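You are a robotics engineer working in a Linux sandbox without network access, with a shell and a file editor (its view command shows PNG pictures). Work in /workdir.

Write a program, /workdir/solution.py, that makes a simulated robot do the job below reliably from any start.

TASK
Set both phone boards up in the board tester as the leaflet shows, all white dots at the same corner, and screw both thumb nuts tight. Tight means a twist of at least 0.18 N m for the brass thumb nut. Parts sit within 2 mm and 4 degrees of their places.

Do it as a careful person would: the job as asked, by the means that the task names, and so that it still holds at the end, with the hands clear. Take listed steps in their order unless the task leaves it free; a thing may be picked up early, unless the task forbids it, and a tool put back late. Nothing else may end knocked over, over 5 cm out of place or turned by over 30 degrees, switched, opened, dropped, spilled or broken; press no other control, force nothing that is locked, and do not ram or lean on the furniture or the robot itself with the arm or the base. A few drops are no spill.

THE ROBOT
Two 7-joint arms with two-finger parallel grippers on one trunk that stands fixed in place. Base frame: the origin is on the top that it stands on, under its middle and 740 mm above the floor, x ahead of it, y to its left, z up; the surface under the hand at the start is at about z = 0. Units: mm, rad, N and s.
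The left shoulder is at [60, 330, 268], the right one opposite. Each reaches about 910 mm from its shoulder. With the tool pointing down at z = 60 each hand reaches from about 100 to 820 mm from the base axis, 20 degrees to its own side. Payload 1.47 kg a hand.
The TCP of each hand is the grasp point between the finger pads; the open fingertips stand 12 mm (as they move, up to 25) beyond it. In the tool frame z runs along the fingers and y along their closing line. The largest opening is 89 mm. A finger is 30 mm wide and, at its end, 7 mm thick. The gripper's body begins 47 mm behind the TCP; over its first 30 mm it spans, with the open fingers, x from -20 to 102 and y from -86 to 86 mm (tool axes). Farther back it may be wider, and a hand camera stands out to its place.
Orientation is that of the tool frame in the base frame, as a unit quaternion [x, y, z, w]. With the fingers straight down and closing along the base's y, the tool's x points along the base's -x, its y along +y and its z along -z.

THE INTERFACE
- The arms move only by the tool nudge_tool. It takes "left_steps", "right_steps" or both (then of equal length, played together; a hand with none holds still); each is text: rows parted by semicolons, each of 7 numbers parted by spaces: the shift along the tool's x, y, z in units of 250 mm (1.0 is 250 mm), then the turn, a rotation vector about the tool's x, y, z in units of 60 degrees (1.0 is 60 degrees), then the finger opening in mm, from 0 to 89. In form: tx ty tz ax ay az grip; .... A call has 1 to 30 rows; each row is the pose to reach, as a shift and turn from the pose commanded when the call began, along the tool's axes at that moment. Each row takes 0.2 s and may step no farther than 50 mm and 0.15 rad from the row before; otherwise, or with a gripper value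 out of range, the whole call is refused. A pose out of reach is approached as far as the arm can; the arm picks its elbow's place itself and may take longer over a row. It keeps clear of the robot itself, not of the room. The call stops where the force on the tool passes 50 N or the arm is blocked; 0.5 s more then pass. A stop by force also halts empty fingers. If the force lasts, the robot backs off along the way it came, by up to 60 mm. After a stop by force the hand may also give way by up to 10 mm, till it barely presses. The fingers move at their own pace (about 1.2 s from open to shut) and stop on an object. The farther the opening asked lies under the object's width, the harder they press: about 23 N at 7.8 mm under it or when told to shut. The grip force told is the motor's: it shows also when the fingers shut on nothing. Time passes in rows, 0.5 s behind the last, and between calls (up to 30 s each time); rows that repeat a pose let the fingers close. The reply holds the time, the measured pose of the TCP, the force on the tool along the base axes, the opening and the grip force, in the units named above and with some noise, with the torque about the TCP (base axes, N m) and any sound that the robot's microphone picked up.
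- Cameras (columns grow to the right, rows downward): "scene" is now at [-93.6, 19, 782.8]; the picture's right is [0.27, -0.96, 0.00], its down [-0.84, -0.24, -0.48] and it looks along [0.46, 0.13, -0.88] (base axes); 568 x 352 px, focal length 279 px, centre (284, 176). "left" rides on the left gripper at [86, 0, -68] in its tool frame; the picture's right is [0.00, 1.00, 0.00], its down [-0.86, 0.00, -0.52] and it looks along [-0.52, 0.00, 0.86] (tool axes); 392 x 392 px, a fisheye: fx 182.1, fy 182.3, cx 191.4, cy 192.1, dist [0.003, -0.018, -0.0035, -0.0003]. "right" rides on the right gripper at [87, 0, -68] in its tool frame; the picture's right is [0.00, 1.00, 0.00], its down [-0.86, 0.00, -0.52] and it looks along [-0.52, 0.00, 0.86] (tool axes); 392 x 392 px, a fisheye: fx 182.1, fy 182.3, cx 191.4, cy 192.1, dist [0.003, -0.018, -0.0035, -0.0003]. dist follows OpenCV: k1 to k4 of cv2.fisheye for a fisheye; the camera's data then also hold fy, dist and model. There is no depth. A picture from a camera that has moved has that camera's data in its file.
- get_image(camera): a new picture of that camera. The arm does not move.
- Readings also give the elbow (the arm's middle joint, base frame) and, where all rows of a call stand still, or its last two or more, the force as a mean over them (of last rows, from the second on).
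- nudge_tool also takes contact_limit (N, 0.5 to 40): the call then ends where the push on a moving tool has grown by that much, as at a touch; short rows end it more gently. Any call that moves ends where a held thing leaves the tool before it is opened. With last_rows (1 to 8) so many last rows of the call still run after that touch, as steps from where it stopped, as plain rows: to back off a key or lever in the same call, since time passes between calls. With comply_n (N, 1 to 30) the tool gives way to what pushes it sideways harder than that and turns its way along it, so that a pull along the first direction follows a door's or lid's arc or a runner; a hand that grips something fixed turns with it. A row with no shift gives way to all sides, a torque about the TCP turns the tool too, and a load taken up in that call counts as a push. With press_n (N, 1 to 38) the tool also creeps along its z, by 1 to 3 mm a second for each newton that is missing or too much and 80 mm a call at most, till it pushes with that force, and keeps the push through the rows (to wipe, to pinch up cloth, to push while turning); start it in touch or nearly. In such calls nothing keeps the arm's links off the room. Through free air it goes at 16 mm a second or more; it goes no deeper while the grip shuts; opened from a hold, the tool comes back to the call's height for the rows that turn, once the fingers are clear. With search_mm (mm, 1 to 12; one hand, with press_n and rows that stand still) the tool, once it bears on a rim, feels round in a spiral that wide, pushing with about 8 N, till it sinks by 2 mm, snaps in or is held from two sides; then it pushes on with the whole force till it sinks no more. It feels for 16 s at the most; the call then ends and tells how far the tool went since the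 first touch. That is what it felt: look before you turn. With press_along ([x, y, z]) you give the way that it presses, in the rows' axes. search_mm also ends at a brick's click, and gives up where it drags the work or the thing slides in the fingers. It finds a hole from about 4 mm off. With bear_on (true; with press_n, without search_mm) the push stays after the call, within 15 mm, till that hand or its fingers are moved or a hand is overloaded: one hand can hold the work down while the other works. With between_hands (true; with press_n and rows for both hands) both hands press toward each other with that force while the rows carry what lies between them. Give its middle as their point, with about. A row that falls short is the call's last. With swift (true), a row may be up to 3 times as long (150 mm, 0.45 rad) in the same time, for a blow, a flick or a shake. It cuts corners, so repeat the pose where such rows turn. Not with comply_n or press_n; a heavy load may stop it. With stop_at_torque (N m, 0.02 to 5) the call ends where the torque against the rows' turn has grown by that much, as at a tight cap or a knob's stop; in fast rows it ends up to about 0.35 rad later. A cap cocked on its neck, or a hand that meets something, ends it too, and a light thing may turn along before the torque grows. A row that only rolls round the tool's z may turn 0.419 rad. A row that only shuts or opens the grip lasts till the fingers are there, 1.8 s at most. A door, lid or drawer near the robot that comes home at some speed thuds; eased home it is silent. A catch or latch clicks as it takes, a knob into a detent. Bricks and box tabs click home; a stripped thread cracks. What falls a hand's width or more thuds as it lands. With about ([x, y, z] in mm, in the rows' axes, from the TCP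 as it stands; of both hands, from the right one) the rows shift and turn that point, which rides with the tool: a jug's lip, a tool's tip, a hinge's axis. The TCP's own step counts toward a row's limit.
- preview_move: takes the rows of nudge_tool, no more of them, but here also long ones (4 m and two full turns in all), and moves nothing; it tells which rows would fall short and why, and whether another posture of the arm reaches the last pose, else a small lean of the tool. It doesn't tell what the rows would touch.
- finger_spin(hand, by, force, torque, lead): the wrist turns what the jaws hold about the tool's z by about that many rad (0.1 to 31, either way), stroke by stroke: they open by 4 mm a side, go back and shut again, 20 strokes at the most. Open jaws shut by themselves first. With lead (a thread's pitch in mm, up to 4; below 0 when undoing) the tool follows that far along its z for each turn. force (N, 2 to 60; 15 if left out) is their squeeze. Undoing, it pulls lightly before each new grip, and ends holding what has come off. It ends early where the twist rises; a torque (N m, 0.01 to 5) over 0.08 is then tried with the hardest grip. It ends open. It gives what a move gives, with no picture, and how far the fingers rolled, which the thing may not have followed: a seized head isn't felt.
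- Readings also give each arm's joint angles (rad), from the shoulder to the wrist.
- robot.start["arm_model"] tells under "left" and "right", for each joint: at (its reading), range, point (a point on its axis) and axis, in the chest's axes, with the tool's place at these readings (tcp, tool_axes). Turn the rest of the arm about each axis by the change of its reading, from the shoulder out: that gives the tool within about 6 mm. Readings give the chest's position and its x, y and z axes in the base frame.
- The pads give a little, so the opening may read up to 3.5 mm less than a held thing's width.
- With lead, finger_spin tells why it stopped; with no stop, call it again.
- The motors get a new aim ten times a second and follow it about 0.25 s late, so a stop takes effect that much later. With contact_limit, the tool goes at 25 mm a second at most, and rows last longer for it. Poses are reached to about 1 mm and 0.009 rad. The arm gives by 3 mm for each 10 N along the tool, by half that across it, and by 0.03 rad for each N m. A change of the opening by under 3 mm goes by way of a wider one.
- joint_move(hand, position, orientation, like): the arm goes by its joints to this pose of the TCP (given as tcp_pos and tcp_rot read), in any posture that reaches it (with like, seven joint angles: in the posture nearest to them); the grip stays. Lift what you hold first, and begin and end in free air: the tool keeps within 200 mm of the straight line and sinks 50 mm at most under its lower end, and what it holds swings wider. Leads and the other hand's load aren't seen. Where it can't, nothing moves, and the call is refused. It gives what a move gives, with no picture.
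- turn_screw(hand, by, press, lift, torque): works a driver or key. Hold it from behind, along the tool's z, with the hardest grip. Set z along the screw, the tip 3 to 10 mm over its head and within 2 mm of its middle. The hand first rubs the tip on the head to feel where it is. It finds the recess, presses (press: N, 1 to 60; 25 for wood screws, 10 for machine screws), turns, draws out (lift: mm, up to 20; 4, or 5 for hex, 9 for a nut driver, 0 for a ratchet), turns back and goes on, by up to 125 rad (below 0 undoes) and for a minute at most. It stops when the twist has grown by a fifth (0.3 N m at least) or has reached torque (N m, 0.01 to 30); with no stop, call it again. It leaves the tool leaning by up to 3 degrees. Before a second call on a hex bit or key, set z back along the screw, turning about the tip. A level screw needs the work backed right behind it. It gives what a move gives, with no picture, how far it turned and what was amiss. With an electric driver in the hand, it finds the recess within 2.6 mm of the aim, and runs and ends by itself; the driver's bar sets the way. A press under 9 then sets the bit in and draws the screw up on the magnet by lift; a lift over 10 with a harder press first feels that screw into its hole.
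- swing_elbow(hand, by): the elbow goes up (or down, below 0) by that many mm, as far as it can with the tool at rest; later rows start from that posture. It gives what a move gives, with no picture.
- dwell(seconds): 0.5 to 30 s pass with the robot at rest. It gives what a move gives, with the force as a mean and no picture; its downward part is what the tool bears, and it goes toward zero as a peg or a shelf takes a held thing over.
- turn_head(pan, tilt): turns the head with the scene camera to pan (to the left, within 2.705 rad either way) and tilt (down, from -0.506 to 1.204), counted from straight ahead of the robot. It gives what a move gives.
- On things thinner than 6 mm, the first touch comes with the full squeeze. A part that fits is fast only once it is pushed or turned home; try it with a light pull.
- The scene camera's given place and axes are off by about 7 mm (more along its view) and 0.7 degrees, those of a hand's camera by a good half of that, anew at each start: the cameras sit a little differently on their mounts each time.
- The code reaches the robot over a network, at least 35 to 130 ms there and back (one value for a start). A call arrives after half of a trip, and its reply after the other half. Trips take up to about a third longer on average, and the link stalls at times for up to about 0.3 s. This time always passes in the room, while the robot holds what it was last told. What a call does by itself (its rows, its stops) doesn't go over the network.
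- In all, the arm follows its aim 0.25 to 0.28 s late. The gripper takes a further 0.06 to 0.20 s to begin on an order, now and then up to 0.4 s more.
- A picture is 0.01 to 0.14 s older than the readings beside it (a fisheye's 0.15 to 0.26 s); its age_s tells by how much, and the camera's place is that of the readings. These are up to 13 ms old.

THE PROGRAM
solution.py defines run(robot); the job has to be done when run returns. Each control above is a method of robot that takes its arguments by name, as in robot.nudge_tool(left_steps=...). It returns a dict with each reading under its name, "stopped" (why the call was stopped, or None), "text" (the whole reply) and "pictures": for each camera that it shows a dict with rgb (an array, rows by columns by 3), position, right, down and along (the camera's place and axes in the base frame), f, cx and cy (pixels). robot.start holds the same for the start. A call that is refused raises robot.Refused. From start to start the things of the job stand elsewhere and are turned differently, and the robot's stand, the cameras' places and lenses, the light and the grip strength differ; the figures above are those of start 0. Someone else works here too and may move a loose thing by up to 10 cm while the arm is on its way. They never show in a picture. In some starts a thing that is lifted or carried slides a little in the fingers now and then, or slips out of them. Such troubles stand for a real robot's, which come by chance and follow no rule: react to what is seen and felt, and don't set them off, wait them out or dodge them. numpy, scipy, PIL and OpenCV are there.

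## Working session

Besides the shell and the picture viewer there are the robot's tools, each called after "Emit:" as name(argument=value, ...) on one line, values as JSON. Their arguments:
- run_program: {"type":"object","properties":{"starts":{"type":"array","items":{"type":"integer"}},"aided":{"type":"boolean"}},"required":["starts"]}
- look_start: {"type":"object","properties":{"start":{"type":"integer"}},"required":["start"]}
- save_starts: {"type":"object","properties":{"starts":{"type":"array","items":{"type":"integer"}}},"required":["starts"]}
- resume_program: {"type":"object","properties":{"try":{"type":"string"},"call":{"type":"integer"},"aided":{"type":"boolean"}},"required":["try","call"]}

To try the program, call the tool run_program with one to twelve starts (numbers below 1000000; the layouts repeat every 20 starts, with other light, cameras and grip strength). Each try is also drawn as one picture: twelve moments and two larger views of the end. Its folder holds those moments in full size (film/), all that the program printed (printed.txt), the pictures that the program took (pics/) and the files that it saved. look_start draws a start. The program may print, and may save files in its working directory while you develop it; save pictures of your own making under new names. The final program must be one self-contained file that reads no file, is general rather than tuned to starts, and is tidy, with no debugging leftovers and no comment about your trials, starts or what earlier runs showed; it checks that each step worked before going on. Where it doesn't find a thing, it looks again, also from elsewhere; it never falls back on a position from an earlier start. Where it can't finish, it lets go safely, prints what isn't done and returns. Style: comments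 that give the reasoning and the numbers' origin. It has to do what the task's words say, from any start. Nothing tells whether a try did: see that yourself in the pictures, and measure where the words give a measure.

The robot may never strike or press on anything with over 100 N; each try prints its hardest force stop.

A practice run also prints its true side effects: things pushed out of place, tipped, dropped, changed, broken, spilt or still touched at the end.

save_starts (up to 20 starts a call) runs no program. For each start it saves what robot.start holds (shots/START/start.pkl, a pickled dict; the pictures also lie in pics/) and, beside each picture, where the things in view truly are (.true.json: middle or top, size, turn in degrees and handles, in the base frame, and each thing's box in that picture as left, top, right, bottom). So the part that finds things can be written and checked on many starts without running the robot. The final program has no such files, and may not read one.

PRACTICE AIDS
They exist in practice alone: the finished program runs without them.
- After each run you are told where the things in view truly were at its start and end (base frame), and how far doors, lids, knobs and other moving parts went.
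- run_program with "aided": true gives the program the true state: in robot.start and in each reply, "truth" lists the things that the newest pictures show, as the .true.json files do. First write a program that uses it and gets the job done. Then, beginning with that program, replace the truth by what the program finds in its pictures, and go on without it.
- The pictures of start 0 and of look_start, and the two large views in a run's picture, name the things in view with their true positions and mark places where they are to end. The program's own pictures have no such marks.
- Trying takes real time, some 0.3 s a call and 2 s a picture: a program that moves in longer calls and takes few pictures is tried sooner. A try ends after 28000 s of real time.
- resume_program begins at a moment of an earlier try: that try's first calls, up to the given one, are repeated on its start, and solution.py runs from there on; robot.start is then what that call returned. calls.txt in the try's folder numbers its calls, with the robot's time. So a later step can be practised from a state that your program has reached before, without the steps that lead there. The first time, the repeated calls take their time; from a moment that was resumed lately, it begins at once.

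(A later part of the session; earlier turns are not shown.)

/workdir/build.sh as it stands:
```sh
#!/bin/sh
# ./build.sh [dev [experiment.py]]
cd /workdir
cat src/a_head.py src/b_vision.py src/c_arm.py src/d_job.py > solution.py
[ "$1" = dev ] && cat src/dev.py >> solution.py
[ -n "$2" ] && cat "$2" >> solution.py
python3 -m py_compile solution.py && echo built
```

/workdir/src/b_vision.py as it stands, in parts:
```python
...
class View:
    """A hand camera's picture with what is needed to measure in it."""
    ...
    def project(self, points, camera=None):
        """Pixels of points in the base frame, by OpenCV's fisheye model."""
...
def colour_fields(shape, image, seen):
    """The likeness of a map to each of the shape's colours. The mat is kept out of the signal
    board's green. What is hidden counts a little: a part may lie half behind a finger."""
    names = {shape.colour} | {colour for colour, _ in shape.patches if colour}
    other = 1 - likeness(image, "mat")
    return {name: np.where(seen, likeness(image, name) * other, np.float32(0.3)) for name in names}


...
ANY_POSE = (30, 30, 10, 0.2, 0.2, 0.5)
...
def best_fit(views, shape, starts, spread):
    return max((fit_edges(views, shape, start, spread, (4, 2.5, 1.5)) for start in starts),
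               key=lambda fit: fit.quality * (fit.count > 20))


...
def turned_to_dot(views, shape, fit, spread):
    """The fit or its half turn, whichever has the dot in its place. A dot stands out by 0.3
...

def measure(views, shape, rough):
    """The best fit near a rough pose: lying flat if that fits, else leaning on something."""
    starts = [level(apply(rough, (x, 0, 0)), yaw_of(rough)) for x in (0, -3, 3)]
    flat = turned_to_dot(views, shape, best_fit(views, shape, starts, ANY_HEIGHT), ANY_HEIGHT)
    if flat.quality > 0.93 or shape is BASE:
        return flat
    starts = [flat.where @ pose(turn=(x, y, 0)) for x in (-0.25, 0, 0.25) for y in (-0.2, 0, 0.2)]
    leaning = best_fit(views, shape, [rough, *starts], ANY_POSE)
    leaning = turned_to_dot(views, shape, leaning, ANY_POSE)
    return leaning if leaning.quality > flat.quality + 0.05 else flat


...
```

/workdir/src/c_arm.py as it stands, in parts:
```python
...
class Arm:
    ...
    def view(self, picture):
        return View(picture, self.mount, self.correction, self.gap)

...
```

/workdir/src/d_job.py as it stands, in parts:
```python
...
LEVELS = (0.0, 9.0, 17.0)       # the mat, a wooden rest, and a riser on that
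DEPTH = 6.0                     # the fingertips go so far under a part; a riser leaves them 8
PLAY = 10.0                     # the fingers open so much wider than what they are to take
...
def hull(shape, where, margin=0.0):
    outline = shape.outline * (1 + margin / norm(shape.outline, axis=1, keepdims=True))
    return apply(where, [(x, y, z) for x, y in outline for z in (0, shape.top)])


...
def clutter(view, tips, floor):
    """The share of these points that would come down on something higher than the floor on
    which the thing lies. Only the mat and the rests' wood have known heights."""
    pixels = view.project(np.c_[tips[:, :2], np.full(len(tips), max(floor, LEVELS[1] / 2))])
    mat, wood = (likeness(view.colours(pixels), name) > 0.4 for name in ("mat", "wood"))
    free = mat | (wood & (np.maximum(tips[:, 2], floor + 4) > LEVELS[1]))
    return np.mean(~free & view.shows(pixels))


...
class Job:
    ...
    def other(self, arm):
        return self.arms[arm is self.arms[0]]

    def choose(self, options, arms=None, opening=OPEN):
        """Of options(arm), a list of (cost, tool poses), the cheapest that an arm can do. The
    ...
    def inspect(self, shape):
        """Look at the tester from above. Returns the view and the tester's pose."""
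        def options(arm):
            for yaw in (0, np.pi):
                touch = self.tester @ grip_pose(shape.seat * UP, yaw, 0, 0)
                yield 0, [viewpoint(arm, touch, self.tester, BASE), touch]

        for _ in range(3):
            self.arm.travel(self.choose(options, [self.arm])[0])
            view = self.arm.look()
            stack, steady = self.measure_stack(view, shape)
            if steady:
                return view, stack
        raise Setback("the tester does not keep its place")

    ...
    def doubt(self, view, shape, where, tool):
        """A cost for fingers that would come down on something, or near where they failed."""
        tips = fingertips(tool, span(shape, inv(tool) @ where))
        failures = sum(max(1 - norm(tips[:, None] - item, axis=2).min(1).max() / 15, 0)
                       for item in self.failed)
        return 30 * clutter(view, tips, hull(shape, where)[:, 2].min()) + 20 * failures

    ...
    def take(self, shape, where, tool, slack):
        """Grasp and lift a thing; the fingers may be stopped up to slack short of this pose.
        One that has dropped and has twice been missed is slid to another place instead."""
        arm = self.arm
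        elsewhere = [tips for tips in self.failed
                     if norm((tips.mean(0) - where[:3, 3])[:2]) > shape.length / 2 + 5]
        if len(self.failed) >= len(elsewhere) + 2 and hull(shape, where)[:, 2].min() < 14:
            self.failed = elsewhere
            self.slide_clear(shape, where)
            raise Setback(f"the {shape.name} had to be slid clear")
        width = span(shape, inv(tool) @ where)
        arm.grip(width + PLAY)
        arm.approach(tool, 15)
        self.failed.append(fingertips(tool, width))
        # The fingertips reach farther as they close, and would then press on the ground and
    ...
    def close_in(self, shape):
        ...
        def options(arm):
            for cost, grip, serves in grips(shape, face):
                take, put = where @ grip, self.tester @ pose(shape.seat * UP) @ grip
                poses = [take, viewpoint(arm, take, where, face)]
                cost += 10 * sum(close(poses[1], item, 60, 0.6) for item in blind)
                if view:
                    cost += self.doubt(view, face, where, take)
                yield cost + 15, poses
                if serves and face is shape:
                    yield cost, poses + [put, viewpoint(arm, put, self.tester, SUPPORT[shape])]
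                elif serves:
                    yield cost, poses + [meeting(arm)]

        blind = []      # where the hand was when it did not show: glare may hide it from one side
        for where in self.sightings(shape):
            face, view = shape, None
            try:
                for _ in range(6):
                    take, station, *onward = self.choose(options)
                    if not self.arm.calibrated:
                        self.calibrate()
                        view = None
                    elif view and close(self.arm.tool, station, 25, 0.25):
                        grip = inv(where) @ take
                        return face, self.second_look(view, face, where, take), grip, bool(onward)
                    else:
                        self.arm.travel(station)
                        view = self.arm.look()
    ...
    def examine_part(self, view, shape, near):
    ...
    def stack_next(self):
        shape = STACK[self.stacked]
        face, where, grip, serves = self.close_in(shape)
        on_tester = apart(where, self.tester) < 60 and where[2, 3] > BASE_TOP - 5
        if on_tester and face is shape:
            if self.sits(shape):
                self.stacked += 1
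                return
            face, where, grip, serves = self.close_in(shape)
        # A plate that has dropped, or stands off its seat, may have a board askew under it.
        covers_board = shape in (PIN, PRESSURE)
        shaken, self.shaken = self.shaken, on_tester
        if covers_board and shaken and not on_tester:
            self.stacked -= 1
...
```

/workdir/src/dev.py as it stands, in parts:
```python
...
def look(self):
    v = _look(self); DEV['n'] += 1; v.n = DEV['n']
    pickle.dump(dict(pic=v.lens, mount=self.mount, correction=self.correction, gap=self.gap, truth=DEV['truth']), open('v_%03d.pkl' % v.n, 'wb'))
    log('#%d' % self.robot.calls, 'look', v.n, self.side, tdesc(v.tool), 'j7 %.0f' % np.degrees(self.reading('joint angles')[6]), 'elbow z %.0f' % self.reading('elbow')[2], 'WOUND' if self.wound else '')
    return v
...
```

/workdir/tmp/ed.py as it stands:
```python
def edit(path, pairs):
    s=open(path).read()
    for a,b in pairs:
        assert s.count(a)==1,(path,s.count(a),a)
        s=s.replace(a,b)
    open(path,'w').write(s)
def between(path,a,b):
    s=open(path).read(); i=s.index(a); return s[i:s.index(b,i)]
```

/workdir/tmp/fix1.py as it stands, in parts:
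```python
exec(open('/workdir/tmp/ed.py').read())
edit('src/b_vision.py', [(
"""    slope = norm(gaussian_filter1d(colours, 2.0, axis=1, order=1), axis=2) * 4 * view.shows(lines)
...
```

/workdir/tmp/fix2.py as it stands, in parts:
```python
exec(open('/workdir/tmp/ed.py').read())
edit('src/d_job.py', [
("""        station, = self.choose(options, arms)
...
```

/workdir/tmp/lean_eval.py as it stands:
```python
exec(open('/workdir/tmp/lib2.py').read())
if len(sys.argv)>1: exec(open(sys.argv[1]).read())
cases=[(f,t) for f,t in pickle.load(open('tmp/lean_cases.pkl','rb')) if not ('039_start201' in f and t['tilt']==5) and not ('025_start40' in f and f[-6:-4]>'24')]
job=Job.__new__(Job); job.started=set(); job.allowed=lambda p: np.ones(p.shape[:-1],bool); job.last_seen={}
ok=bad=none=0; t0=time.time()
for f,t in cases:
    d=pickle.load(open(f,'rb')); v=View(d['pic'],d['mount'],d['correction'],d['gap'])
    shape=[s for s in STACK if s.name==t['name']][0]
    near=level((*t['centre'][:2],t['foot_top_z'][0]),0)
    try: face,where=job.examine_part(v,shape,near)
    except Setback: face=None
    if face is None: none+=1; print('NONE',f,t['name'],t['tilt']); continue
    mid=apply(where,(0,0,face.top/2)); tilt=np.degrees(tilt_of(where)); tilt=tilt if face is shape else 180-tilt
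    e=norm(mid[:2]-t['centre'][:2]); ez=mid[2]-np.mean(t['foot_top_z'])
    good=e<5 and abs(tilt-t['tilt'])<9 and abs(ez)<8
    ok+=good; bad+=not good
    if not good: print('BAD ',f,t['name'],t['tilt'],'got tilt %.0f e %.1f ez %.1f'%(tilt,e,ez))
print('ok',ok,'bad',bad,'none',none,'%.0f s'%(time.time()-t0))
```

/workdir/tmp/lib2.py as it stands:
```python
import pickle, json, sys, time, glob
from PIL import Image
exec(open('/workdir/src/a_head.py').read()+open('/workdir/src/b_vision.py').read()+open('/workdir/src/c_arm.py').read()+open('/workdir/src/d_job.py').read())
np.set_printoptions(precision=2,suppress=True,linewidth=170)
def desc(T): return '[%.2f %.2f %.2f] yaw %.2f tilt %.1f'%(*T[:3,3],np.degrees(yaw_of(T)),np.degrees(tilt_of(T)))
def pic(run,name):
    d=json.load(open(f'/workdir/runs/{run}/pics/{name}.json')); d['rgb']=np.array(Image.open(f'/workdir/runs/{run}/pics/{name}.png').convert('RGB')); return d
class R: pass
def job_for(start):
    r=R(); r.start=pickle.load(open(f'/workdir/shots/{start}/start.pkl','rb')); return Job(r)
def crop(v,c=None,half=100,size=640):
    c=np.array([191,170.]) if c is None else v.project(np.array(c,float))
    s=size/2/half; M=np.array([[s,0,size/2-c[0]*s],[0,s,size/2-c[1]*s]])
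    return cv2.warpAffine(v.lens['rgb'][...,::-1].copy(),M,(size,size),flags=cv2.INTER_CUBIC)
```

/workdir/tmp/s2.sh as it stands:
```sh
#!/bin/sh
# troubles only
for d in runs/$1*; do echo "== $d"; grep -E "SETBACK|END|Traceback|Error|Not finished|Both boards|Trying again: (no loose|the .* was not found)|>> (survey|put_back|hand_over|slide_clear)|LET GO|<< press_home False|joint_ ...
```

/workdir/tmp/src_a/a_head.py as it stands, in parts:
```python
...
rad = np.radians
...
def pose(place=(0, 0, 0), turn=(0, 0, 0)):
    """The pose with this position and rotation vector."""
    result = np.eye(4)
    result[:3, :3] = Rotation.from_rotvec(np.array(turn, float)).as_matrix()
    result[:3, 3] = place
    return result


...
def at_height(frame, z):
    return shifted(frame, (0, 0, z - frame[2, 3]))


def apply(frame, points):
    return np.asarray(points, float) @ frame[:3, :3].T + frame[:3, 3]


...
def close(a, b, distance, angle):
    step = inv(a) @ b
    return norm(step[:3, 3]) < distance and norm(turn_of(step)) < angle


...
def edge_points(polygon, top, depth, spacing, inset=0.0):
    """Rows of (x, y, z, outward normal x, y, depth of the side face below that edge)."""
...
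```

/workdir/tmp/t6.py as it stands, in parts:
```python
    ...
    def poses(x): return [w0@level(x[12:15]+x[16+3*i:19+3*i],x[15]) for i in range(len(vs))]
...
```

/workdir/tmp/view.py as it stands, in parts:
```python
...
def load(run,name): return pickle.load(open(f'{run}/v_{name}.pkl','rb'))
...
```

View /workdir/tmp/o.png

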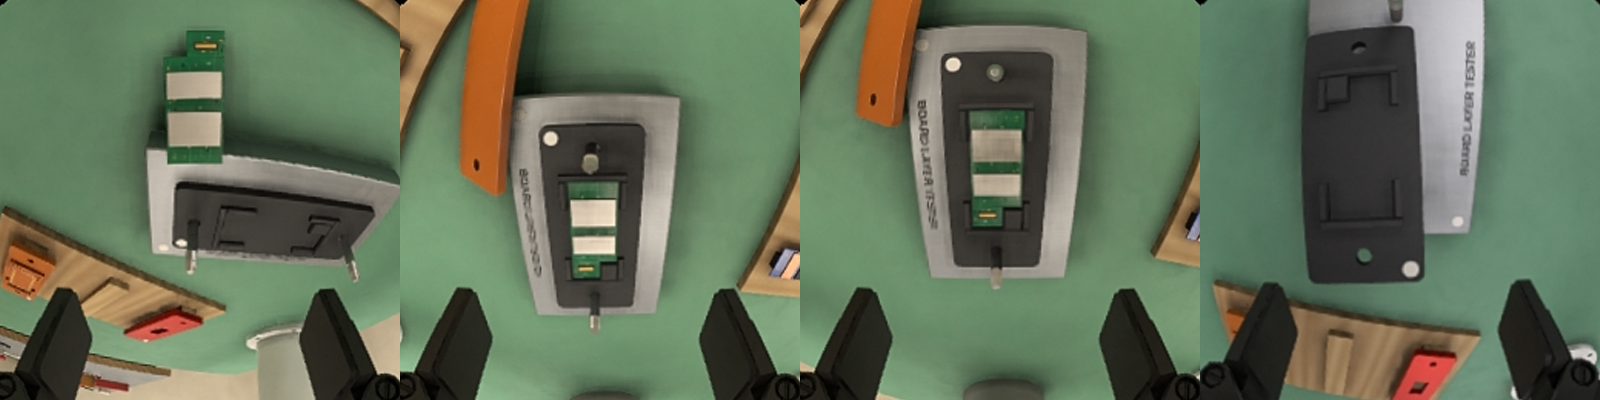

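```bash
cd /workdir; cat > tmp/fix3.py <<'EOF'
exec(open('/workdir/tmp/ed.py').read())
edit('src/b_vision.py', [
("""def measure(views, shape, rough):""",
'''def leanings(view, shape, rough):
    """Poses, tipped four ways from a rough one, at which the shape's outline has its colours
    just inside and not just outside. That works from farther off than its edges do."""
    own = np.max(list(colour_fields(shape, view.image, view.free > 0).values()), axis=0)
    own = cv2.GaussianBlur(own, (0, 0), 2.5)
    rim = edge_points(shape.outline, shape.top, 0, shape.width / 6)
    offsets = np.array([-3, -1, 1, 3]) * shape.width / 22
    points = np.vstack([rim[:, :3] + rim[:, 3:] * offset for offset in offsets])
    inside = np.repeat(offsets < 0, len(rim))

    def misfit(x):
        pixels = view.project(apply(rough @ pose(x[:3], x[3:]), points))
        return map_coordinates(own, pixels.T[::-1], order=1, output=float) - inside

    results = [least_squares(misfit, (0, 0, 0, x, y, 0), x_scale=(3, 3, 6, 0.2, 0.1, 0.05),
                             max_nfev=25).x for x in (-0.3, 0.3) for y in (-0.3, 0.3)]
    return [rough @ pose(x[:3], x[3:]) for x in results]


def measure(views, shape, rough):'''),
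("""    starts = [flat.where @ pose(turn=(x, y, 0)) for x in (-0.25, 0, 0.25) for y in (-0.2, 0, 0.2)]
    leaning = best_fit(views, shape, [rough, *starts], ANY_POSE)
    leaning = turned_to_dot(views, shape, leaning, ANY_POSE)
""",
"""    starts = [rough, flat.where, *leanings(views[0], shape, rough)]
    leaning = turned_to_dot(views, shape, best_fit(views, shape, starts, ANY_POSE), ANY_POSE)
"""),
])
edit('src/d_job.py', [
('''    which the thing lies. Only the mat and the rests' wood have known heights."""
''','''    which the thing lies. Only the mat and the rests' wood have known heights, and neither
    is in the way on a riser or the tester."""
    if floor > RAISED:
        return 0.0
'''),
("""DEPTH = 6.0 ""","""RAISED = 14.0                   # what lies higher is on a riser or on the tester
DEPTH = 6.0 """),
("hull(shape, where)[:, 2].min() < 14:", "hull(shape, where)[:, 2].min() < RAISED:"),
("""                    cost += self.doubt(view, face, where, take)
""","""                    cost += self.doubt(view, face, where, take)
                if looks > 1 and close(arm.tool, poses[1], 25, 0.25):
                    cost -= 100     # each view favours other grips: keep to the one looked for
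"""),
("""            face, view = shape, None
            try:
                for _ in range(6):
                    take, station, *onward = self.choose(options)
""","""            face, view, looks = shape, None, 0
            try:
                for _ in range(7):
                    take, station, *onward = self.choose(
                        options, view and [self.arm, self.other(self.arm)])
"""),
("""                        view = self.arm.look()
                        face, where = self.examine_part(view, shape, where)
""","""                        view, looks = self.arm.look(), looks + 1
                        face, where = self.examine_part(view, shape, where)
"""),
("""        if on_tester and face is shape:
""","""        if on_tester and face is shape and close(at_height(where, 0), self.tester, 25, rad(20)):
"""),
])
EOF
python3 tmp/fix3.py; python3 tmp/lean_eval.py; sed -n '/def close_in/,/def examine_part/p' src/d_job.py
```

```text
BAD  runs/039_start203/v_019.pkl signal board 20 got tilt 0 e 0.5 ez -8.8
NONE runs/039_start203/v_031.pkl pin plate 142
ok 69 bad 1 none 1 35 s
    def close_in(self, shape):
        """Find a part and hover over it. Returns the face that is up, its pose, the grip to
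        take it with, and whether that serves for the next step."""
        def options(arm):
            for cost, grip, serves in grips(shape, face):
                take, put = where @ grip, self.tester @ pose(shape.seat * UP) @ grip
                poses = [take, viewpoint(arm, take, where, face)]
                cost += 10 * sum(close(poses[1], item, 60, 0.6) for item in blind)
                if view:
                    cost += self.doubt(view, face, where, take)
                if looks > 1 and close(arm.tool, poses[1], 25, 0.25):
                    cost -= 100     # each view favours other grips: keep to the one looked for
                yield cost + 15, poses
                if serves and face is shape:
                    yield cost, poses + [put, viewpoint(arm, put, self.tester, SUPPORT[shape])]
                elif serves:
                    yield cost, poses + [meeting(arm)]

        blind = []      # where the hand was when it did not show: glare may hide it from one side
        for where in self.sightings(shape):
            face, view, looks = shape, None, 0
            try:
                for _ in range(7):
                    take, station, *onward = self.choose(
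                        options, view and [self.arm, self.other(self.arm)])
                    if not self.arm.calibrated:
                        self.calibrate()
                        view = None
                    elif view and close(self.arm.tool, station, 25, 0.25):
                        grip = inv(where) @ take
                        return face, self.second_look(view, face, where, take), grip, bool(onward)
                    else:
                        self.arm.travel(station)
                        view, looks = self.arm.look(), looks + 1
                        face, where = self.examine_part(view, shape, where)
            except Setback:
                blind.append(self.arm.tool)
        raise Missing(f"the {shape.name} was not found within reach")

    def examine_part(self, view, shape, near):
```

```bash
cd /workdir; cat > tmp/fix4.py <<'EOF'
exec(open('/workdir/tmp/ed.py').read())
edit('src/d_job.py', [
("""                if view:
                    cost += self.doubt(view, face, where, take)
                if looks > 1 and close(arm.tool, poses[1], 25, 0.25):
                    cost -= 100     # each view favours other grips: keep to the one looked for
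""","""                if view:
                    cost += self.doubt(view, face, where, take)
                    # Each view favours other grips, so the hand is ever less ready to move on.
                    cost -= 12 * (looks - 1) * close(arm.tool, poses[1], 25, 0.25)
"""),
])
EOF
python3 tmp/fix4.py; ./build.sh dev tmp/e35.py; awk 'length>100' src/[a-d]_*.py
```

```text
built
```

Emit:
run_program(starts=[200,203,204], aided=true)

```text
start 200: the program ran to its end; ended at 1615 s after 1300 calls; force stops 0; side effects: none; picture: runs/040_start200/film.png
truly, at the start (base frame, mm): tester base middle [256.0, 22.0, 29.0], turned 85.0 degrees; locating plate middle [370.0, 289.0, 22.0], turned -103.0 degrees; signal board middle [489.0, -83.0, 19.0], turned -101.0 degrees; pin plate middle [453.0, 270.0, 22.0], turned -103.0 degrees; logic board middle [418.0, -69.0, 19.0], turned -101.0 degrees; pressure plate middle [287.0, 308.0, 21.0], turned -103.0 degrees; brass thumb nut middle [241.0, -213.0, 8.0], turned -54.0 degrees; brass thumb nut middle [493.0, -173.0, 17.0], turned -91.0 degrees; board rest middle [448.0, -103.0, 9.0], turned -101.0 degrees; board tester leaflet middle [659.0, 14.0, 133.0], turned -88.0 degrees; plate rest middle [370.0, 289.0, 9.0], turned -103.0 degrees
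truly, at the end (base frame, mm): tester base middle [257.0, 23.0, 29.0], turned 85.0 degrees; locating plate middle [257.0, 23.0, 25.0], turned 85.0 degrees; pin plate middle [257.0, 23.0, 34.0], turned 85.0 degrees; logic board middle [257.0, 23.0, 37.0], turned 85.0 degrees; pressure plate middle [256.0, 23.0, 42.0], turned 85.0 degrees; brass thumb nut middle [261.0, 71.0, 54.0], turned -78.0 degrees; brass thumb nut middle [252.0, -25.0, 54.0], turned -13.0 degrees; plate rest middle [370.0, 289.0, 9.0], turned -103.0 degrees; board rest middle [448.0, -103.0, 9.0], turned -101.0 degrees; board tester leaflet middle [659.0, 14.0, 133.0], turned -88.0 degrees
                                                                                                  .                                                                                                                                                                                                                                                                                                                                                                                                               .                                                                                                                                                                                                                                                                                                                                                                                                               .                                                                                                                                                                                                                                                                                                                                                                                                               .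                                                                                                                                                                                                                                                                                                                                                                                                               .                                                                                                                                                                                                                                                                                                                                                                                                               .                                                                                                                                                                                                                                                                                                                                                                                                               .

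start 203: the program ran to its end; ended at 1375 s after 1176 calls; force stops 0; side effects: none; picture: runs/040_start203/film.png
truly, at the start (base frame, mm): tester base middle [267.0, 104.0, 29.0], turned -160.0 degrees; locating plate middle [347.0, 304.0, 22.0], turned -106.0 degrees; signal board middle [359.0, -56.0, 19.0], turned -82.0 degrees; pin plate middle [429.0, 281.0, 22.0], turned -106.0 degrees; logic board middle [288.0, -66.0, 19.0], turned -82.0 degrees; pressure plate middle [265.0, 327.0, 21.0], turned -106.0 degrees; brass thumb nut middle [340.0, -150.0, 17.0], turned -162.0 degrees; brass thumb nut middle [493.0, -182.0, 8.0], turned 103.0 degrees; board rest middle [328.0, -89.0, 9.0], turned -82.0 degrees; plate rest middle [347.0, 304.0, 9.0], turned -106.0 degrees; board tester leaflet middle [633.0, 71.0, 133.0], turned -93.0 degrees
truly, at the end (base frame, mm): tester base middle [267.0, 105.0, 29.0], turned -160.0 degrees; locating plate middle [267.0, 104.0, 25.0], turned -160.0 degrees; pin plate middle [267.0, 104.0, 34.0], turned -160.0 degrees; logic board middle [267.0, 104.0, 37.0], turned -160.0 degrees; pressure plate middle [267.0, 104.0, 42.0], turned -160.0 degrees; brass thumb nut middle [312.0, 121.0, 54.0], turned 9.0 degrees; brass thumb nut middle [222.0, 88.0, 54.0], turned -74.0 degrees; board rest middle [328.0, -89.0, 9.0], turned -82.0 degrees; plate rest middle [347.0, 304.0, 9.0], turned -106.0 degrees; board tester leaflet middle [633.0, 71.0, 133.0], turned -93.0 degrees
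                                                                                                  .                                                                                                                                                                                                                                                                                                                                                                                                               .                                                                                                                                                                                                                                                                                                                                                                                                               .                                                                                                                                                                                                                                                                                                                                                                                                               .                                                                                                                                                                                                                                                                                                                                                                                                               .                                                                                                                                                                                                                                                                                                                                                                                                               .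                                                                                                                                                                                                                                                                                                                                                                                                               .

start 204: the program ran to its end; ended at 1614 s after 1514 calls; force stops 0; side effects: none; picture: runs/040_start204/film.png
truly, at the start (base frame, mm): tester base middle [400.0, 205.0, 29.0], turned -5.0 degrees; locating plate middle [402.0, 369.0, 22.0], turned -100.0 degrees; signal board middle [294.0, 88.0, 19.0], turned -88.0 degrees; pin plate middle [486.0, 355.0, 22.0], turned -100.0 degrees; logic board middle [222.0, 86.0, 19.0], turned -88.0 degrees; pressure plate middle [318.0, 383.0, 21.0], turned -100.0 degrees; brass thumb nut middle [416.0, -96.0, 8.0], turned 134.0 degrees; brass thumb nut middle [488.0, -4.0, 8.0], turned -38.0 degrees; plate rest middle [402.0, 369.0, 9.0], turned -100.0 degrees; board tester leaflet middle [665.0, 200.0, 133.0], turned -91.0 degrees; board rest middle [259.0, 59.0, 9.0], turned -88.0 degrees
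truly, at the end (base frame, mm): tester base middle [400.0, 205.0, 29.0], turned -5.0 degrees; locating plate middle [401.0, 204.0, 25.0], turned -5.0 degrees; signal board middle [397.0, 260.0, 2.0], turned -7.0 degrees; pin plate middle [491.0, 392.0, 22.0], turned -94.0 degrees; logic board middle [223.0, 83.0, 19.0], turned -91.0 degrees; pressure plate middle [322.0, 404.0, 21.0], turned -94.0 degrees; brass thumb nut middle [416.0, -96.0, 8.0], turned 134.0 degrees; brass thumb nut middle [488.0, -4.0, 8.0], turned -38.0 degrees; insulating tape middle [660.0, -300.0, 10.0], turned -90.0 degrees; plate rest middle [406.0, 399.0, 9.0], turned -94.0 degrees
                                                                                                  .                                                                                                                                                                                                                                                                                                                                                                                                               .                                                                                                                                                                                                                                                                                                                                                                                                               .                                                                                                                                                                                                                                                                                                                                                                                                               .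                                                                                                                                                                                                                                                                                                                                                                                                               .                                                                                                                                                                                                                                                                                                                                                                                                               .                                                                                                                                                                                                                                                                                                                                                                                                               .
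```

```bash
cd /workdir; tmp/s2.sh 040 130 | grep -v "joint_move\|^      t:\|SETBACK let go"
```

```text
== runs/040_start200
  65.3 LET GO on purpose ('locating plate', 0) [274.6 87.0 101.6] yaw -75.2 lean [ 0.  -0.2] tester [256.63 23.10 -0.00] yaw 84.71
 156.6 LET GO on purpose ('signal board', 0) [330.7 14.9 100.0] yaw -41.5 lean [-0.1  0.5] tester [256.78 23.01 0.00] yaw 84.64 ti
 253.8 LET GO on purpose ('pin plate', 0) [303.9 107.1 100.1] yaw -55.2 lean [ 0.3 -0.7] tester [256.77 23.12 0.00] yaw 84.63 tilt
 355.9 LET GO on purpose ('logic board', 0) [352.3 -45.9 100.5] yaw -25.4 lean [-0.1 -0.1] tester [256.87 23.06 0.00] yaw 84.66 ti
 460.4 LET GO on purpose ('pressure plate', 0) [260.6 59.7 100.3] yaw -95.5 lean [ 0.1 -0.1] tester [256.82 23.13 0.00] yaw 84.65 
 484.4 SETBACK the fingers did not close on the pressure plate
 504.4 SETBACK the fingers did not close on the pressure plate
 536.3 SETBACK the fingers did not close on the pressure plate
 565.7 SETBACK the pressure plate has to be set down and taken anew
 565.7 >> put_back
 679.8 LET GO on purpose ('thumb nut', 0) [261.4 -57.1 99.7] yaw -24.6 lean [-0.4  0.3] tester [256.94 23.01 0.00] yaw 84.66 tilt 
 708.0 SETBACK the fingers met something on the way to the thumb nut
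 731.1 SETBACK the fingers met something on the way to the thumb nut
 757.5 >> slide_clear thumb nut 
 772.6 SETBACK the thumb nut had to be slid clear
 808.8 >> put_back
 852.4 >> put_back
1018.1 LET GO on purpose ('thumb nut', 1) [218.1 -70.1 100.3] yaw 9.3 lean [ 0.3 -0.4] tester [256.98 23.29 0.00] yaw 84.75 tilt 0
1053.4 >> put_back
1093.5 >> put_back
1134.9 >> put_back
Both boards done
1615.1 END real 1313 s, calls 1300, looks 116
== runs/040_start203
  51.9 LET GO on purpose ('locating plate', 0) [301.7 115.6 99.8] yaw -159.5 lean [0.2 0.4] tester [267.28 103.53 -0.00] yaw -159.
 122.7 LET GO on purpose ('signal board', 0) [306.4 102.7 99.5] yaw -153.2 lean [0.2 0.3] tester [267.31 103.59 0.00] yaw -159.54 
 204.3 LET GO on purpose ('pin plate', 0) [311.0 128.6 99.9] yaw -155.5 lean [ 0.2 -0.4] tester [267.39 103.75 0.00] yaw -159.45 t
 252.2 SETBACK the fingers met something on the way to the pin plate
 266.1 SETBACK the fingers met something on the way to the pin plate
 272.0 >> slide_clear pin plate 
 286.9 SETBACK the pin plate had to be slid clear
 314.1 SETBACK the pin plate has to be set down and taken anew
 314.1 >> put_back
 348.7 SETBACK the pin plate has to be set down and taken anew
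 348.7 >> put_back
 381.3 >> hand_over pin plate
 420.3 SETBACK the pin plate lay upside down
 420.3 >> put_back
 520.6 LET GO on purpose ('logic board', 0) [293.1 3.4 100.7] yaw -111.9 lean [ 0.2 -0.1] tester [267.33 103.52 0.00] yaw -159.36 
 610.9 LET GO on purpose ('pressure plate', 0) [255.3 172.2 100.3] yaw 38.4 lean [ 0.1 14.9] tester [267.40 103.74 0.00] yaw -159.
 658.5 SETBACK the fingers met something on the way to the pressure plate
 672.6 SETBACK the fingers met something on the way to the pressure plate
 678.7 >> slide_clear pressure plate 
 692.5 SETBACK the pressure plate had to be slid clear
 711.9 SETBACK the fingers met something on the way to the pressure plate
 782.3 LET GO on purpose ('thumb nut', 0) [268.3 14.4 99.5] yaw -32.0 lean [-0.4 -0. ] tester [267.53 103.86 0.00] yaw -159.45 til
 999.3 LET GO on purpose ('thumb nut', 1) [308.8 -0.1 99.3] yaw -49.5 lean [-0.2  0.4] tester [267.25 103.67 0.00] yaw -159.40 til
Both boards done
1375.0 END real 1138 s, calls 1176, looks 96
== runs/040_start204
  69.4 LET GO on purpose ('locating plate', 0) [364.4 218.9 100.8] yaw -12.6 lean [-0.3 -0.2] tester [399.92 205.36 -0.00] yaw -5.
  97.7 >> hand_over locating plate
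 132.0 SETBACK the locating plate lay upside down
 132.0 >> put_back
 186.7 SLIDE locating plate [0.00 -0.00 -2.62] yaw -0.00 tilt 0.2 q 0.96
 233.2 LET GO on purpose ('signal board', 0) [330.6 153.6 99.1] yaw -43.7 lean [ 0.1 -0. ] tester [399.63 205.57 0.00] yaw -5.70 t
 252.1 SETBACK the fingers met something on the way to the signal board
 279.4 SETBACK the fingers did not close on the signal board
 290.6 >> slide_clear signal board 
 305.9 SETBACK the signal board had to be slid clear
 325.0 SETBACK the fingers met something on the way to the signal board
 342.1 SETBACK the fingers met something on the way to the signal board
 354.6 >> slide_clear signal board 
 369.9 SETBACK the signal board had to be slid clear
 388.4 SETBACK the fingers met something on the way to the signal board
 412.3 SETBACK the signal board slipped out of the fingers
 428.4 SETBACK the fingers met something on the way to the signal board
 435.5 >> slide_clear signal board 
 449.5 SETBACK the signal board had to be slid clear
 470.4 SETBACK the fingers did not close on the signal board
 499.9 SETBACK the left arm stopped: the held thing left the tool
 505.4 SETBACK the signal board is not where it was seen
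 505.4 >> survey -0.8
 541.6 SETBACK the signal board is not where it was seen
 582.4 SETBACK the signal board is not where it was seen
 582.4 >> survey 0.8
 644.7 SETBACK the fingers met something on the way to the signal board
 682.5 SETBACK the fingers met something on the way to the signal board
 703.8 SETBACK the fingers met something on the way to the signal board
 725.6 SETBACK the fingers met something on the way to the signal board
 748.4 SETBACK the fingers did not close on the signal board
 761.7 SETBACK the signal board is not where it was seen
 788.2 SETBACK the signal board is not where it was seen
 824.6 SETBACK the fingers met something on the way to the signal board
 871.6 SETBACK the fingers did not close on the signal board
 887.4 SETBACK the signal board is not where it was seen
 922.5 SETBACK the fingers met something on the way to the signal board
 929.6 SETBACK the signal board is not where it was seen
 977.9 SETBACK the fingers did not close on the signal board
 991.3 SETBACK the signal board is not where it was seen
1013.3 >> slide_clear signal board 
1029.6 SETBACK the signal board had to be slid clear
1037.5 SETBACK the signal board is not where it was seen
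1062.3 SETBACK the fingers met something on the way to the signal board
1075.2 SETBACK the signal board is not where it was seen
1101.5 SETBACK the fingers met something on the way to the signal board
1114.0 >> slide_clear signal board 
1130.2 SETBACK the signal board had to be slid clear
1142.0 SETBACK the signal board is not where it was seen
1174.7 SETBACK the fingers did not close on the signal board
1196.0 SETBACK the fingers met something on the way to the signal board
1209.7 SETBACK the signal board is not where it was seen
1238.8 SETBACK the signal board is not where it was seen
1256.5 >> slide_clear signal board 
1276.4 SETBACK the signal board had to be slid clear
1283.7 SETBACK the signal board is not where it was seen
1302.3 SETBACK the signal board is not where it was seen
1318.7 SETBACK the signal board is not where it was seen
1318.7 >> survey -0.8
1370.0 SETBACK the signal board is not where it was seen
1388.2 SETBACK the signal board is not where it was seen
1388.2 >> survey 0.8
1422.3 SETBACK the signal board is not where it was seen
1439.6 SETBACK the signal board is not where it was seen
Trying again: the signal board was not found within reach
1459.2 SETBACK the signal board is not where it was seen
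1483.2 SETBACK the signal board is not where it was seen
1483.2 >> survey -0.8
1525.6 SETBACK the signal board is not where it was seen
1545.3 SETBACK the signal board is not where it was seen
1545.3 >> survey 0.8
1592.3 SETBACK the signal board is not where it was seen
1608.5 SETBACK the signal board is not where it was seen
Traceback (most recent call last):
Traceback (most recent call last):
1613.6 END real 1311 s, calls 1514, looks 149
```

```bash
cd /workdir; awk '$1>=233 && $1<=506' runs/040_start204/printed.txt | grep -E "measure signal|feel|drag|>> take|SETBACK|look |grip [0-9.]+ gap [0-9.]+ force [1-9]" | cut -c1-175 | head -110; cat > tmp/mv.py <<'EOF'
exec(open('/workdir/tmp/lib2.py').read())
run=sys.argv[1]; ims=[]
for n in sys.argv[2:]:
    d=pickle.load(open(f'runs/{run}/v_{int(n):03d}.pkl','rb')); v=View(d['pic'],d['mount'],d['correction'],d['gap']); im=crop(v,None,130,320); cv2.putText(im,n,(4,16),0,0.6,(0,255,255),1); ims.append(im)
while len(ims)%5: ims.append(ims[0]*0)
cv2.imwrite('tmp/o.png',np.vstack([np.hstack(ims[i:i+5]) for i in range(0,len(ims),5)]))
EOF
```

```text
 234.4 SETBACK let go on purpose
 240.0 #221 look 19 left [289.7 192.8 101.4] yaw -43.7 lean [ 0.1 -0.1] j7 -42 elbow z 513 
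 240.0    measure signal board [332.63 146.80 1.46] yaw -1.57 tilt 0.0 q 0.97 n 100 TRUE [333.0, 146.0] yaw -1.0 tilt 0 z [0.0, 3.0] 
 244.2 #229 look 20 left [273.7 150.7 100.5] yaw -1.8 lean [-0.1  0. ] j7 0 elbow z 480 
 244.2    measure signal board [332.65 146.71 1.52] yaw -1.76 tilt 0.0 q 0.93 n 96 TRUE [333.0, 146.0] yaw -1.0 tilt 0 z [0.0, 3.0] 
 244.2 >> second_look  signal board  
 244.2 >> take signal board   8.0
 252.1 #237   feel from [-1.62  0.41 26.03] TOUCH miss [-1.72  0.11 26.03] rot [-0. -0.  0.] z 44.7 F [0.7, -0.1, 0.1] gap 35.4
 252.1 SETBACK the fingers met something on the way to the signal board
 259.0 #248 look 21 left [275.1 149.8 101.1] yaw -1.9 lean [-0.  -0.1] j7 0 elbow z 485 
 259.0    measure signal board [332.77 147.10 1.02] yaw -2.33 tilt 6.4 q 0.96 n 99 TRUE [333.0, 146.0] yaw -1.0 tilt 0 z [0.0, 3.0] 
 264.5 #254 look 22 left [334.6 219.9 100.1] yaw -92.2 lean [-0.5 -6.7] j7 -82 elbow z 546 
 264.5    measure signal board [332.34 146.69 0.47] yaw -1.47 tilt 0.0 q 0.96 n 99 TRUE [333.0, 146.0] yaw -1.0 tilt 0 z [0.0, 3.0] 
 264.5 >> second_look  signal board  
 264.5 >> take signal board   8.0
 276.4 #263   feel from [ 0.15  0.23 17.97] TOUCH miss [ 0.45 -0.77  6.17] rot [ 0.16 -0.   -0.2 ] z 18.3 F [0.7, -0.7, 0.4] gap 71.4
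 279.4   grip 54.0 gap 55.2 force 4.6 F [-0.4, 1.2, 9.8] z 22.8
 279.4 SETBACK the fingers did not close on the signal board
 290.6 #278 look 23 left [274.8 147.6 99.7] yaw -1.6 lean [0.1 0. ] j7 1 elbow z 485 
 290.6    measure signal board [333.31 146.13 1.25] yaw -2.34 tilt 0.0 q 0.91 n 94 TRUE [334.0, 145.0] yaw -1.0 tilt 0 z [0.0, 3.0] 
 290.6 >> second_look  signal board  
 290.6 >> take signal board   8.0
 301.2 #289   feel from [ 0.26 -0.64 13.19] TOUCH miss [0.16 0.56 5.29] rot [-0.01 -0.34 -0.2 ] z 28.0 F [-0.7, -0.1, 0.9] gap 3.5
 305.9 #290   drag {'stride': 3.0, 'force': 4} went [ 36.1 -17.4  -0.7] F [0.2, 0.7, 4.3] None
 305.9 SETBACK the signal board had to be slid clear
 314.0 #301 look 24 left [275.8 148.2 99.9] yaw -2.3 lean [-0.1 -0. ] j7 1 elbow z 488 
 314.0    measure signal board [360.19 138.03 0.65] yaw -8.25 tilt 0.0 q 0.96 n 99 TRUE [361.0, 138.0] yaw -8.0 tilt 0 z [0.0, 3.0] 
 316.9 #309 look 25 left [302.6 147.6 100.1] yaw -8.2 lean [-0.  0.] j7 -7 elbow z 505 
 316.9    measure signal board [360.54 137.80 1.34] yaw -7.44 tilt 0.0 q 0.91 n 94 TRUE [361.0, 138.0] yaw -8.0 tilt 0 z [0.0, 3.0] 
 316.9 >> second_look  signal board  
 316.9 >> take signal board   8.0
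 325.0 #317   feel from [-0.57  0.49 25.13] TOUCH miss [-0.57  0.39 25.03] rot [ 0.01  0.11 -0.2 ] z 43.7 F [-0.6, -0.1, 0.1] gap 36.5
 325.0 SETBACK the fingers met something on the way to the signal board
 331.8 #328 look 26 left [302.5 144.3 99.9] yaw -6.9 lean [ 0.4 -0.2] j7 -5 elbow z 503 
 331.8    measure signal board [360.61 137.71 1.40] yaw -7.05 tilt 0.0 q 0.95 n 98 TRUE [361.0, 138.0] yaw -8.0 tilt 0 z [0.0, 3.0] 
 331.8 >> second_look  signal board  
 331.8 >> take signal board   8.0
 342.1 #336   feel from [ 0.36 -0.05 18.03] TOUCH miss [ 0.36 -0.15 18.03] rot [-0.01 -0.23 -0.3 ] z 36.7 F [-0.1, -1.6, 0.0] gap 36.0
 342.1 SETBACK the fingers met something on the way to the signal board
 349.1 #347 look 27 left [304.2 145.5 100.4] yaw -6.9 lean [ 0.1 -0.2] j7 -5 elbow z 506 
 349.1    measure signal board [360.36 137.86 0.61] yaw -7.08 tilt 0.0 q 0.91 n 94 TRUE [361.0, 138.0] yaw -8.0 tilt 0 z [0.0, 3.0] 
 354.6 #353 look 28 left [368.4 212.7 99.5] yaw -96.9 lean [-0.2 -0.1] j7 -92 elbow z 558 
 354.6    measure signal board [360.00 138.00 0.74] yaw -8.29 tilt 0.0 q 0.96 n 99 TRUE [361.0, 138.0] yaw -8.0 tilt 0 z [0.0, 3.0] 
 354.6 >> second_look  signal board  
 354.6 >> take signal board   8.0
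 366.7 #364   feel from [ 0.47 -0.14 12.69] TOUCH miss [ 0.07 -0.34  4.89] rot [-0.21  0.25 -0.02] z 27.6 F [-0.1, 0.8, 0.3] gap 3.1
 369.9 #365   drag {'stride': 3.0, 'force': 4} went [ 14.9 -19.3  -0.3] F [-1.0, 0.8, 3.3] None
 369.9 SETBACK the signal board had to be slid clear
 377.4 #376 look 29 left [303.3 147.6 99.2] yaw -8.3 lean [0.1 0.1] j7 -3 elbow z 519 
 377.4    measure signal board [371.51 130.71 1.91] yaw -9.88 tilt 0.0 q 0.93 n 96 TRUE [372.0, 130.0] yaw -10.0 tilt 0 z [0.0, 3.0] 
 377.4 >> second_look  signal board  
 377.4 >> take signal board   8.0
 388.4 #387   feel from [-0.23 -0.08 17.93] TOUCH miss [-0.23 -0.18 17.93] rot [0.24 0.09 0.15] z 36.6 F [-0.3, -0.5, 1.2] gap 36.0
 388.4 SETBACK the fingers met something on the way to the signal board
 395.2 #398 look 30 left [314.2 141.1 99.4] yaw -10.2 lean [0.1 0.1] j7 -3 elbow z 528 
 395.2    measure signal board [371.33 130.45 0.39] yaw -9.44 tilt 0.0 q 0.95 n 98 TRUE [372.0, 130.0] yaw -10.0 tilt 0 z [0.0, 3.0] 
 395.2 >> second_look  signal board  
 395.2 >> take signal board   8.0
 407.4 #407   feel from [-0.02  0.05 16.13] TOUCH miss [ 0.08 -0.05  5.73] rot [0.12 0.1  0.15] z 24.4 F [-0.2, 0.7, 1.1] gap 35.9
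 409.1   grip 18.0 gap 23.6 force 21.1 F [0.7, 1.6, 3.2] z 25.9
 409.9 #410 look 31 left [389.1 127.5 26.1] yaw -9.2 lean [ 0.1 -0.1] j7 -5 elbow z 530 
 412.3 SETBACK the signal board slipped out of the fingers
 418.0 #421 look 32 left [334.2 137.9 100.4] yaw -9.4 lean [-0.1 -0.1] j7 -1 elbow z 535 
 418.0    measure signal board [371.97 131.91 1.82] yaw -0.62 tilt 0.0 q 0.89 n 83 TRUE [372.0, 132.0] yaw -1.0 tilt 0 z [0.0, 3.0] 
 418.0 >> second_look  signal board  
 418.0 >> take signal board   8.0
 428.4 #432   feel from [ 1.03 -0.85 18.13] TOUCH miss [ 0.23 -0.45 18.03] rot [-0.23  0.    0.12] z 36.7 F [0.3, -0.3, 1.6] gap 35.4
 428.4 SETBACK the fingers met something on the way to the signal board
 435.5 #443 look 33 left [314.6 134.0 100.3] yaw -0.8 lean [0.2 0. ] j7 8 elbow z 532 
 435.5    measure signal board [371.63 132.15 0.38] yaw -0.51 tilt 0.0 q 0.87 n 90 TRUE [372.0, 132.0] yaw -1.0 tilt 0 z [0.0, 3.0] 
 435.5 >> second_look  signal board  
 435.5 >> take signal board   8.0
 446.3 #454   feel from [-0.4  -0.09 13.09] TOUCH miss [ 0.1  -0.69  4.99] rot [-0.11  0.23  0.12] z 27.7 F [1.1, -0.3, 0.8] gap 3.2
 449.5 #455   drag {'stride': 3.0, 'force': 4} went [  0.  -23.6  -0.3] F [-0.4, -0.4, 0.7] None
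 449.5 SETBACK the signal board had to be slid clear
 456.9 #466 look 34 left [315.0 133.4 100.1] yaw -0.4 lean [-0.  -0.1] j7 10 elbow z 536 
 456.9    measure signal board [373.65 117.06 -0.20] yaw -3.04 tilt 0.0 q 0.88 n 91 TRUE [374.0, 116.0] yaw -2.0 tilt 0 z [0.0, 3.0] 
 456.9 >> second_look  signal board  
 456.9 >> take signal board   8.0
 469.0 #477   feel from [-0.07 -0.77 15.53] TOUCH miss [0.63 0.43 5.73] rot [-0.   0.  -0.2] z 24.4 F [-1.4, 0.3, -0.6] gap 36.0
 470.4   grip 18.0 gap 20.1 force 10.8 F [-1.4, 2.2, 11.7] z 27.9
 470.4 SETBACK the fingers did not close on the signal board
 479.3 #490 look 35 left [316.7 120.5 100.2] yaw -3.1 lean [0.  0.1] j7 11 elbow z 540 
 479.3    measure signal board [374.76 114.15 0.86] yaw -3.63 tilt 0.0 q 0.83 n 86 TRUE [375.0, 114.0] yaw -3.0 tilt 0 z [0.0, 3.0] 
 479.3 >> second_look  signal board  
 479.3 >> take signal board   8.0
 491.4 #501   feel from [ 0.18 -0.41 15.13] TOUCH miss [-0.32 -0.81  5.83] rot [-0.    0.    0.07] z 24.5 F [0.1, -0.1, 0.4] gap 36.4
 495.4   grip 18.0 gap 23.8 force 24.6 F [-1.8, -0.5, 6.2] z 25.7
 496.2 #507 look 36 left [374.5 114.7 26.1] yaw -3.4 lean [-0.1 -0.1] j7 7 elbow z 540 
 499.9 SETBACK the left arm stopped: stopped in row 6 (left hand): the held thing left the tool; the commanded pose is now the measured one
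 505.4 #520 look 37 left [305.8 214.9 100.5] yaw -5.2 lean [ 0.  -0.2] j7 -6 elbow z 524 
 505.4    measure signal board [419.82 226.36 69.51] yaw 175.44 tilt 80.3 q 0.38 n 22 TRUE [372.0, 251.0] yaw -25.0 tilt 168 z [16.0, 28.0] 
 505.4    measure signal board [419.82 226.36 69.49] yaw 175.45 tilt 80.3 q 0.38 n 22 TRUE [372.0, 251.0] yaw -25.0 tilt 168 z [16.0, 28.0] 
 505.4    measure signal board [414.85 240.23 11.80] yaw 161.87 tilt 20.8 q 0.32 n 30 TRUE [372.0, 251.0] yaw -25.0 tilt 168 z [16.0, 28.0] 
 505.4 SETBACK the signal board is not where it was seen
```

```bash
cd /workdir; python3 tmp/mv.py 040_start204 20 22 25 30 31 33 35 36 37 42 43 48 49 50 60 70 80 100 120 149; grep -E "look (42|43|48|49|50|60|70|80|100|120|149) " -A6 runs/040_start204/printed.txt | grep -E "look |measure" | cut -c1-170 | head -50
```

```text
 541.6 #548 look 42 left [328.6 286.6 99.7] yaw -30.3 lean [-0.1 -0.1] j7 -45 elbow z 530 
 541.6    measure signal board [321.44 250.22 -50.68] yaw -31.20 tilt 93.7 q 0.73 n 75 TRUE [372.0, 251.0] yaw -25.0 tilt 168 z [16.0, 28.0] 
 541.6    measure signal board [412.10 243.12 -54.94] yaw 161.86 tilt 69.6 q 0.63 n 38 TRUE [372.0, 251.0] yaw -25.0 tilt 168 z [16.0, 28.0] 
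 541.6    measure signal board [318.08 251.86 -50.94] yaw -29.06 tilt 93.9 q 0.78 n 80 TRUE [372.0, 251.0] yaw -25.0 tilt 168 z [16.0, 28.0] 
 541.6    measure signal board [412.71 238.82 6.85] yaw 170.87 tilt 0.0 q 0.14 n 14 TRUE [372.0, 251.0] yaw -25.0 tilt 168 z [16.0, 28.0] 
 556.5 #561 look 43 right [397.2 239.8 200.6] yaw -45.7 lean [-0. 10.] j7 120 elbow z 421 
 556.5    measure tester base [397.77 203.71 -9.57] yaw -5.62 tilt 0.0 q 0.85 n 106 TRUE [400.0, 205.0] yaw -5.0 tilt 0 z [0.0, 58.0] 
 560.7 #567 look 44 right [394.1 238.3 100.6] yaw -45.2 lean [-0.   9.6] j7 121 elbow z 416 
 567.0 #573 look 45 right [391.7 154.8 99.7] yaw 57.5 lean [-0.1  9.6] j7 23 elbow z 491 
 589.2 #593 look 48 right [203.8 -125.5 257.6] yaw -5.2 lean [-0.1 20. ] j7 38 elbow z 393 
 594.2 #599 look 49 right [397.8 -72.3 259.4] yaw -18.0 lean [ 0.1 19.8] j7 74 elbow z 565 
 598.7 #604 look 50 right [384.7 280.8 259.2] yaw 7.0 lean [-0.1 19.9] j7 68 elbow z 465 
 602.6 #609 look 51 right [186.0 128.2 260.7] yaw 18.0 lean [-0.1 19.6] j7 72 elbow z 566 
 711.0 #710 look 60 left [317.2 275.0 100.6] yaw -24.9 lean [7.8 8. ] j7 -32 elbow z 503 
 711.0    measure signal board [341.18 250.14 -39.36] yaw -6.46 tilt 30.7 q 0.34 n 29 TRUE [372.0, 251.0] yaw -25.0 tilt 168 z [16.0, 28.0] 
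 711.0    measure signal board [422.61 246.48 -55.03] yaw 142.04 tilt 75.0 q 0.58 n 39 TRUE [372.0, 251.0] yaw -25.0 tilt 168 z [16.0, 28.0] 
 711.0    measure signal board [373.43 243.70 58.78] yaw 5.12 tilt 53.1 q 0.43 n 29 TRUE [372.0, 251.0] yaw -25.0 tilt 168 z [16.0, 28.0] 
 711.0    measure signal board [421.48 241.42 -14.62] yaw 168.17 tilt 36.4 q 0.40 n 24 TRUE [372.0, 251.0] yaw -25.0 tilt 168 z [16.0, 28.0] 
 810.8 #801 look 70 left [319.0 277.5 100.4] yaw -25.5 lean [-0.1 -0.4] j7 -28 elbow z 542 
 810.8    measure signal board [48.93 321.50 -972.28] yaw -30.79 tilt 94.2 q 1.00 n 103 TRUE [372.0, 251.0] yaw -25.0 tilt 168 z [16.0, 28.0] 
 810.8    measure signal board [422.21 240.92 0.19] yaw 168.01 tilt 58.1 q 0.45 n 23 TRUE [372.0, 251.0] yaw -25.0 tilt 168 z [16.0, 28.0] 
 810.8    measure signal board [369.95 248.23 36.34] yaw 7.59 tilt 49.4 q 0.30 n 26 TRUE [372.0, 251.0] yaw -25.0 tilt 168 z [16.0, 28.0] 
 810.8    measure signal board [412.48 241.85 -17.21] yaw 158.69 tilt 69.7 q 0.57 n 29 TRUE [372.0, 251.0] yaw -25.0 tilt 168 z [16.0, 28.0] 
 908.3 #889 look 80 left [318.7 278.5 100.4] yaw -26.1 lean [-6.3 12.5] j7 -38 elbow z 534 
 908.3    measure signal board [364.16 248.35 48.51] yaw 11.21 tilt 31.4 q 0.38 n 23 TRUE [374.0, 250.0] yaw -25.0 tilt 168 z [16.0, 28.0] 
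 908.3    measure signal board [425.65 236.25 -52.58] yaw 170.91 tilt 76.2 q 0.61 n 41 TRUE [374.0, 250.0] yaw -25.0 tilt 168 z [16.0, 28.0] 
 908.3    measure signal board [362.80 248.22 41.40] yaw 10.23 tilt 29.9 q 0.39 n 24 TRUE [374.0, 250.0] yaw -25.0 tilt 168 z [16.0, 28.0] 
 908.3    measure signal board [408.26 260.76 82.39] yaw -118.66 tilt 96.4 q 0.47 n 36 TRUE [374.0, 250.0] yaw -25.0 tilt 168 z [16.0, 28.0] 
1114.0 #1087 look 100 left [336.7 275.3 100.4] yaw -8.5 lean [ 0.  -0.2] j7 -11 elbow z 550 
1114.0    measure signal board [390.96 254.41 38.99] yaw 38.08 tilt 0.0 q 0.18 n 19 TRUE [394.0, 266.0] yaw -8.0 tilt 180 z [0.0, 3.0] 
1114.0    measure signal board(u) [396.23 264.96 10.46] yaw -8.92 tilt 0.0 q 0.73 n 59 TRUE [394.0, 266.0] yaw -8.0 tilt 180 z [0.0, 3.0] 
1340.8 #1290 look 120 left [440.3 -33.8 259.3] yaw -98.7 lean [-0.1 20. ] j7 -81 elbow z 550 
1345.3 #1295 look 121 left [411.9 319.9 260.2] yaw -59.5 lean [-0.  19.8] j7 -93 elbow z 530 
1349.0 #1300 look 122 left [231.4 174.6 259.1] yaw -101.0 lean [ 0.1 20.2] j7 -109 elbow z 426 
1608.5 #1511 look 149 right [661.1 -240.5 100.0] yaw -112.4 lean [-0.2 -0.1] j7 135 elbow z 468 
1608.5    measure signal board(u) [638.57 -268.42 -72.23] yaw -117.87 tilt 66.1 q 0.88 n 36 TRUE [397.0, 260.0] yaw -7.0 tilt 180 z [0.0, 3.0] 
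```

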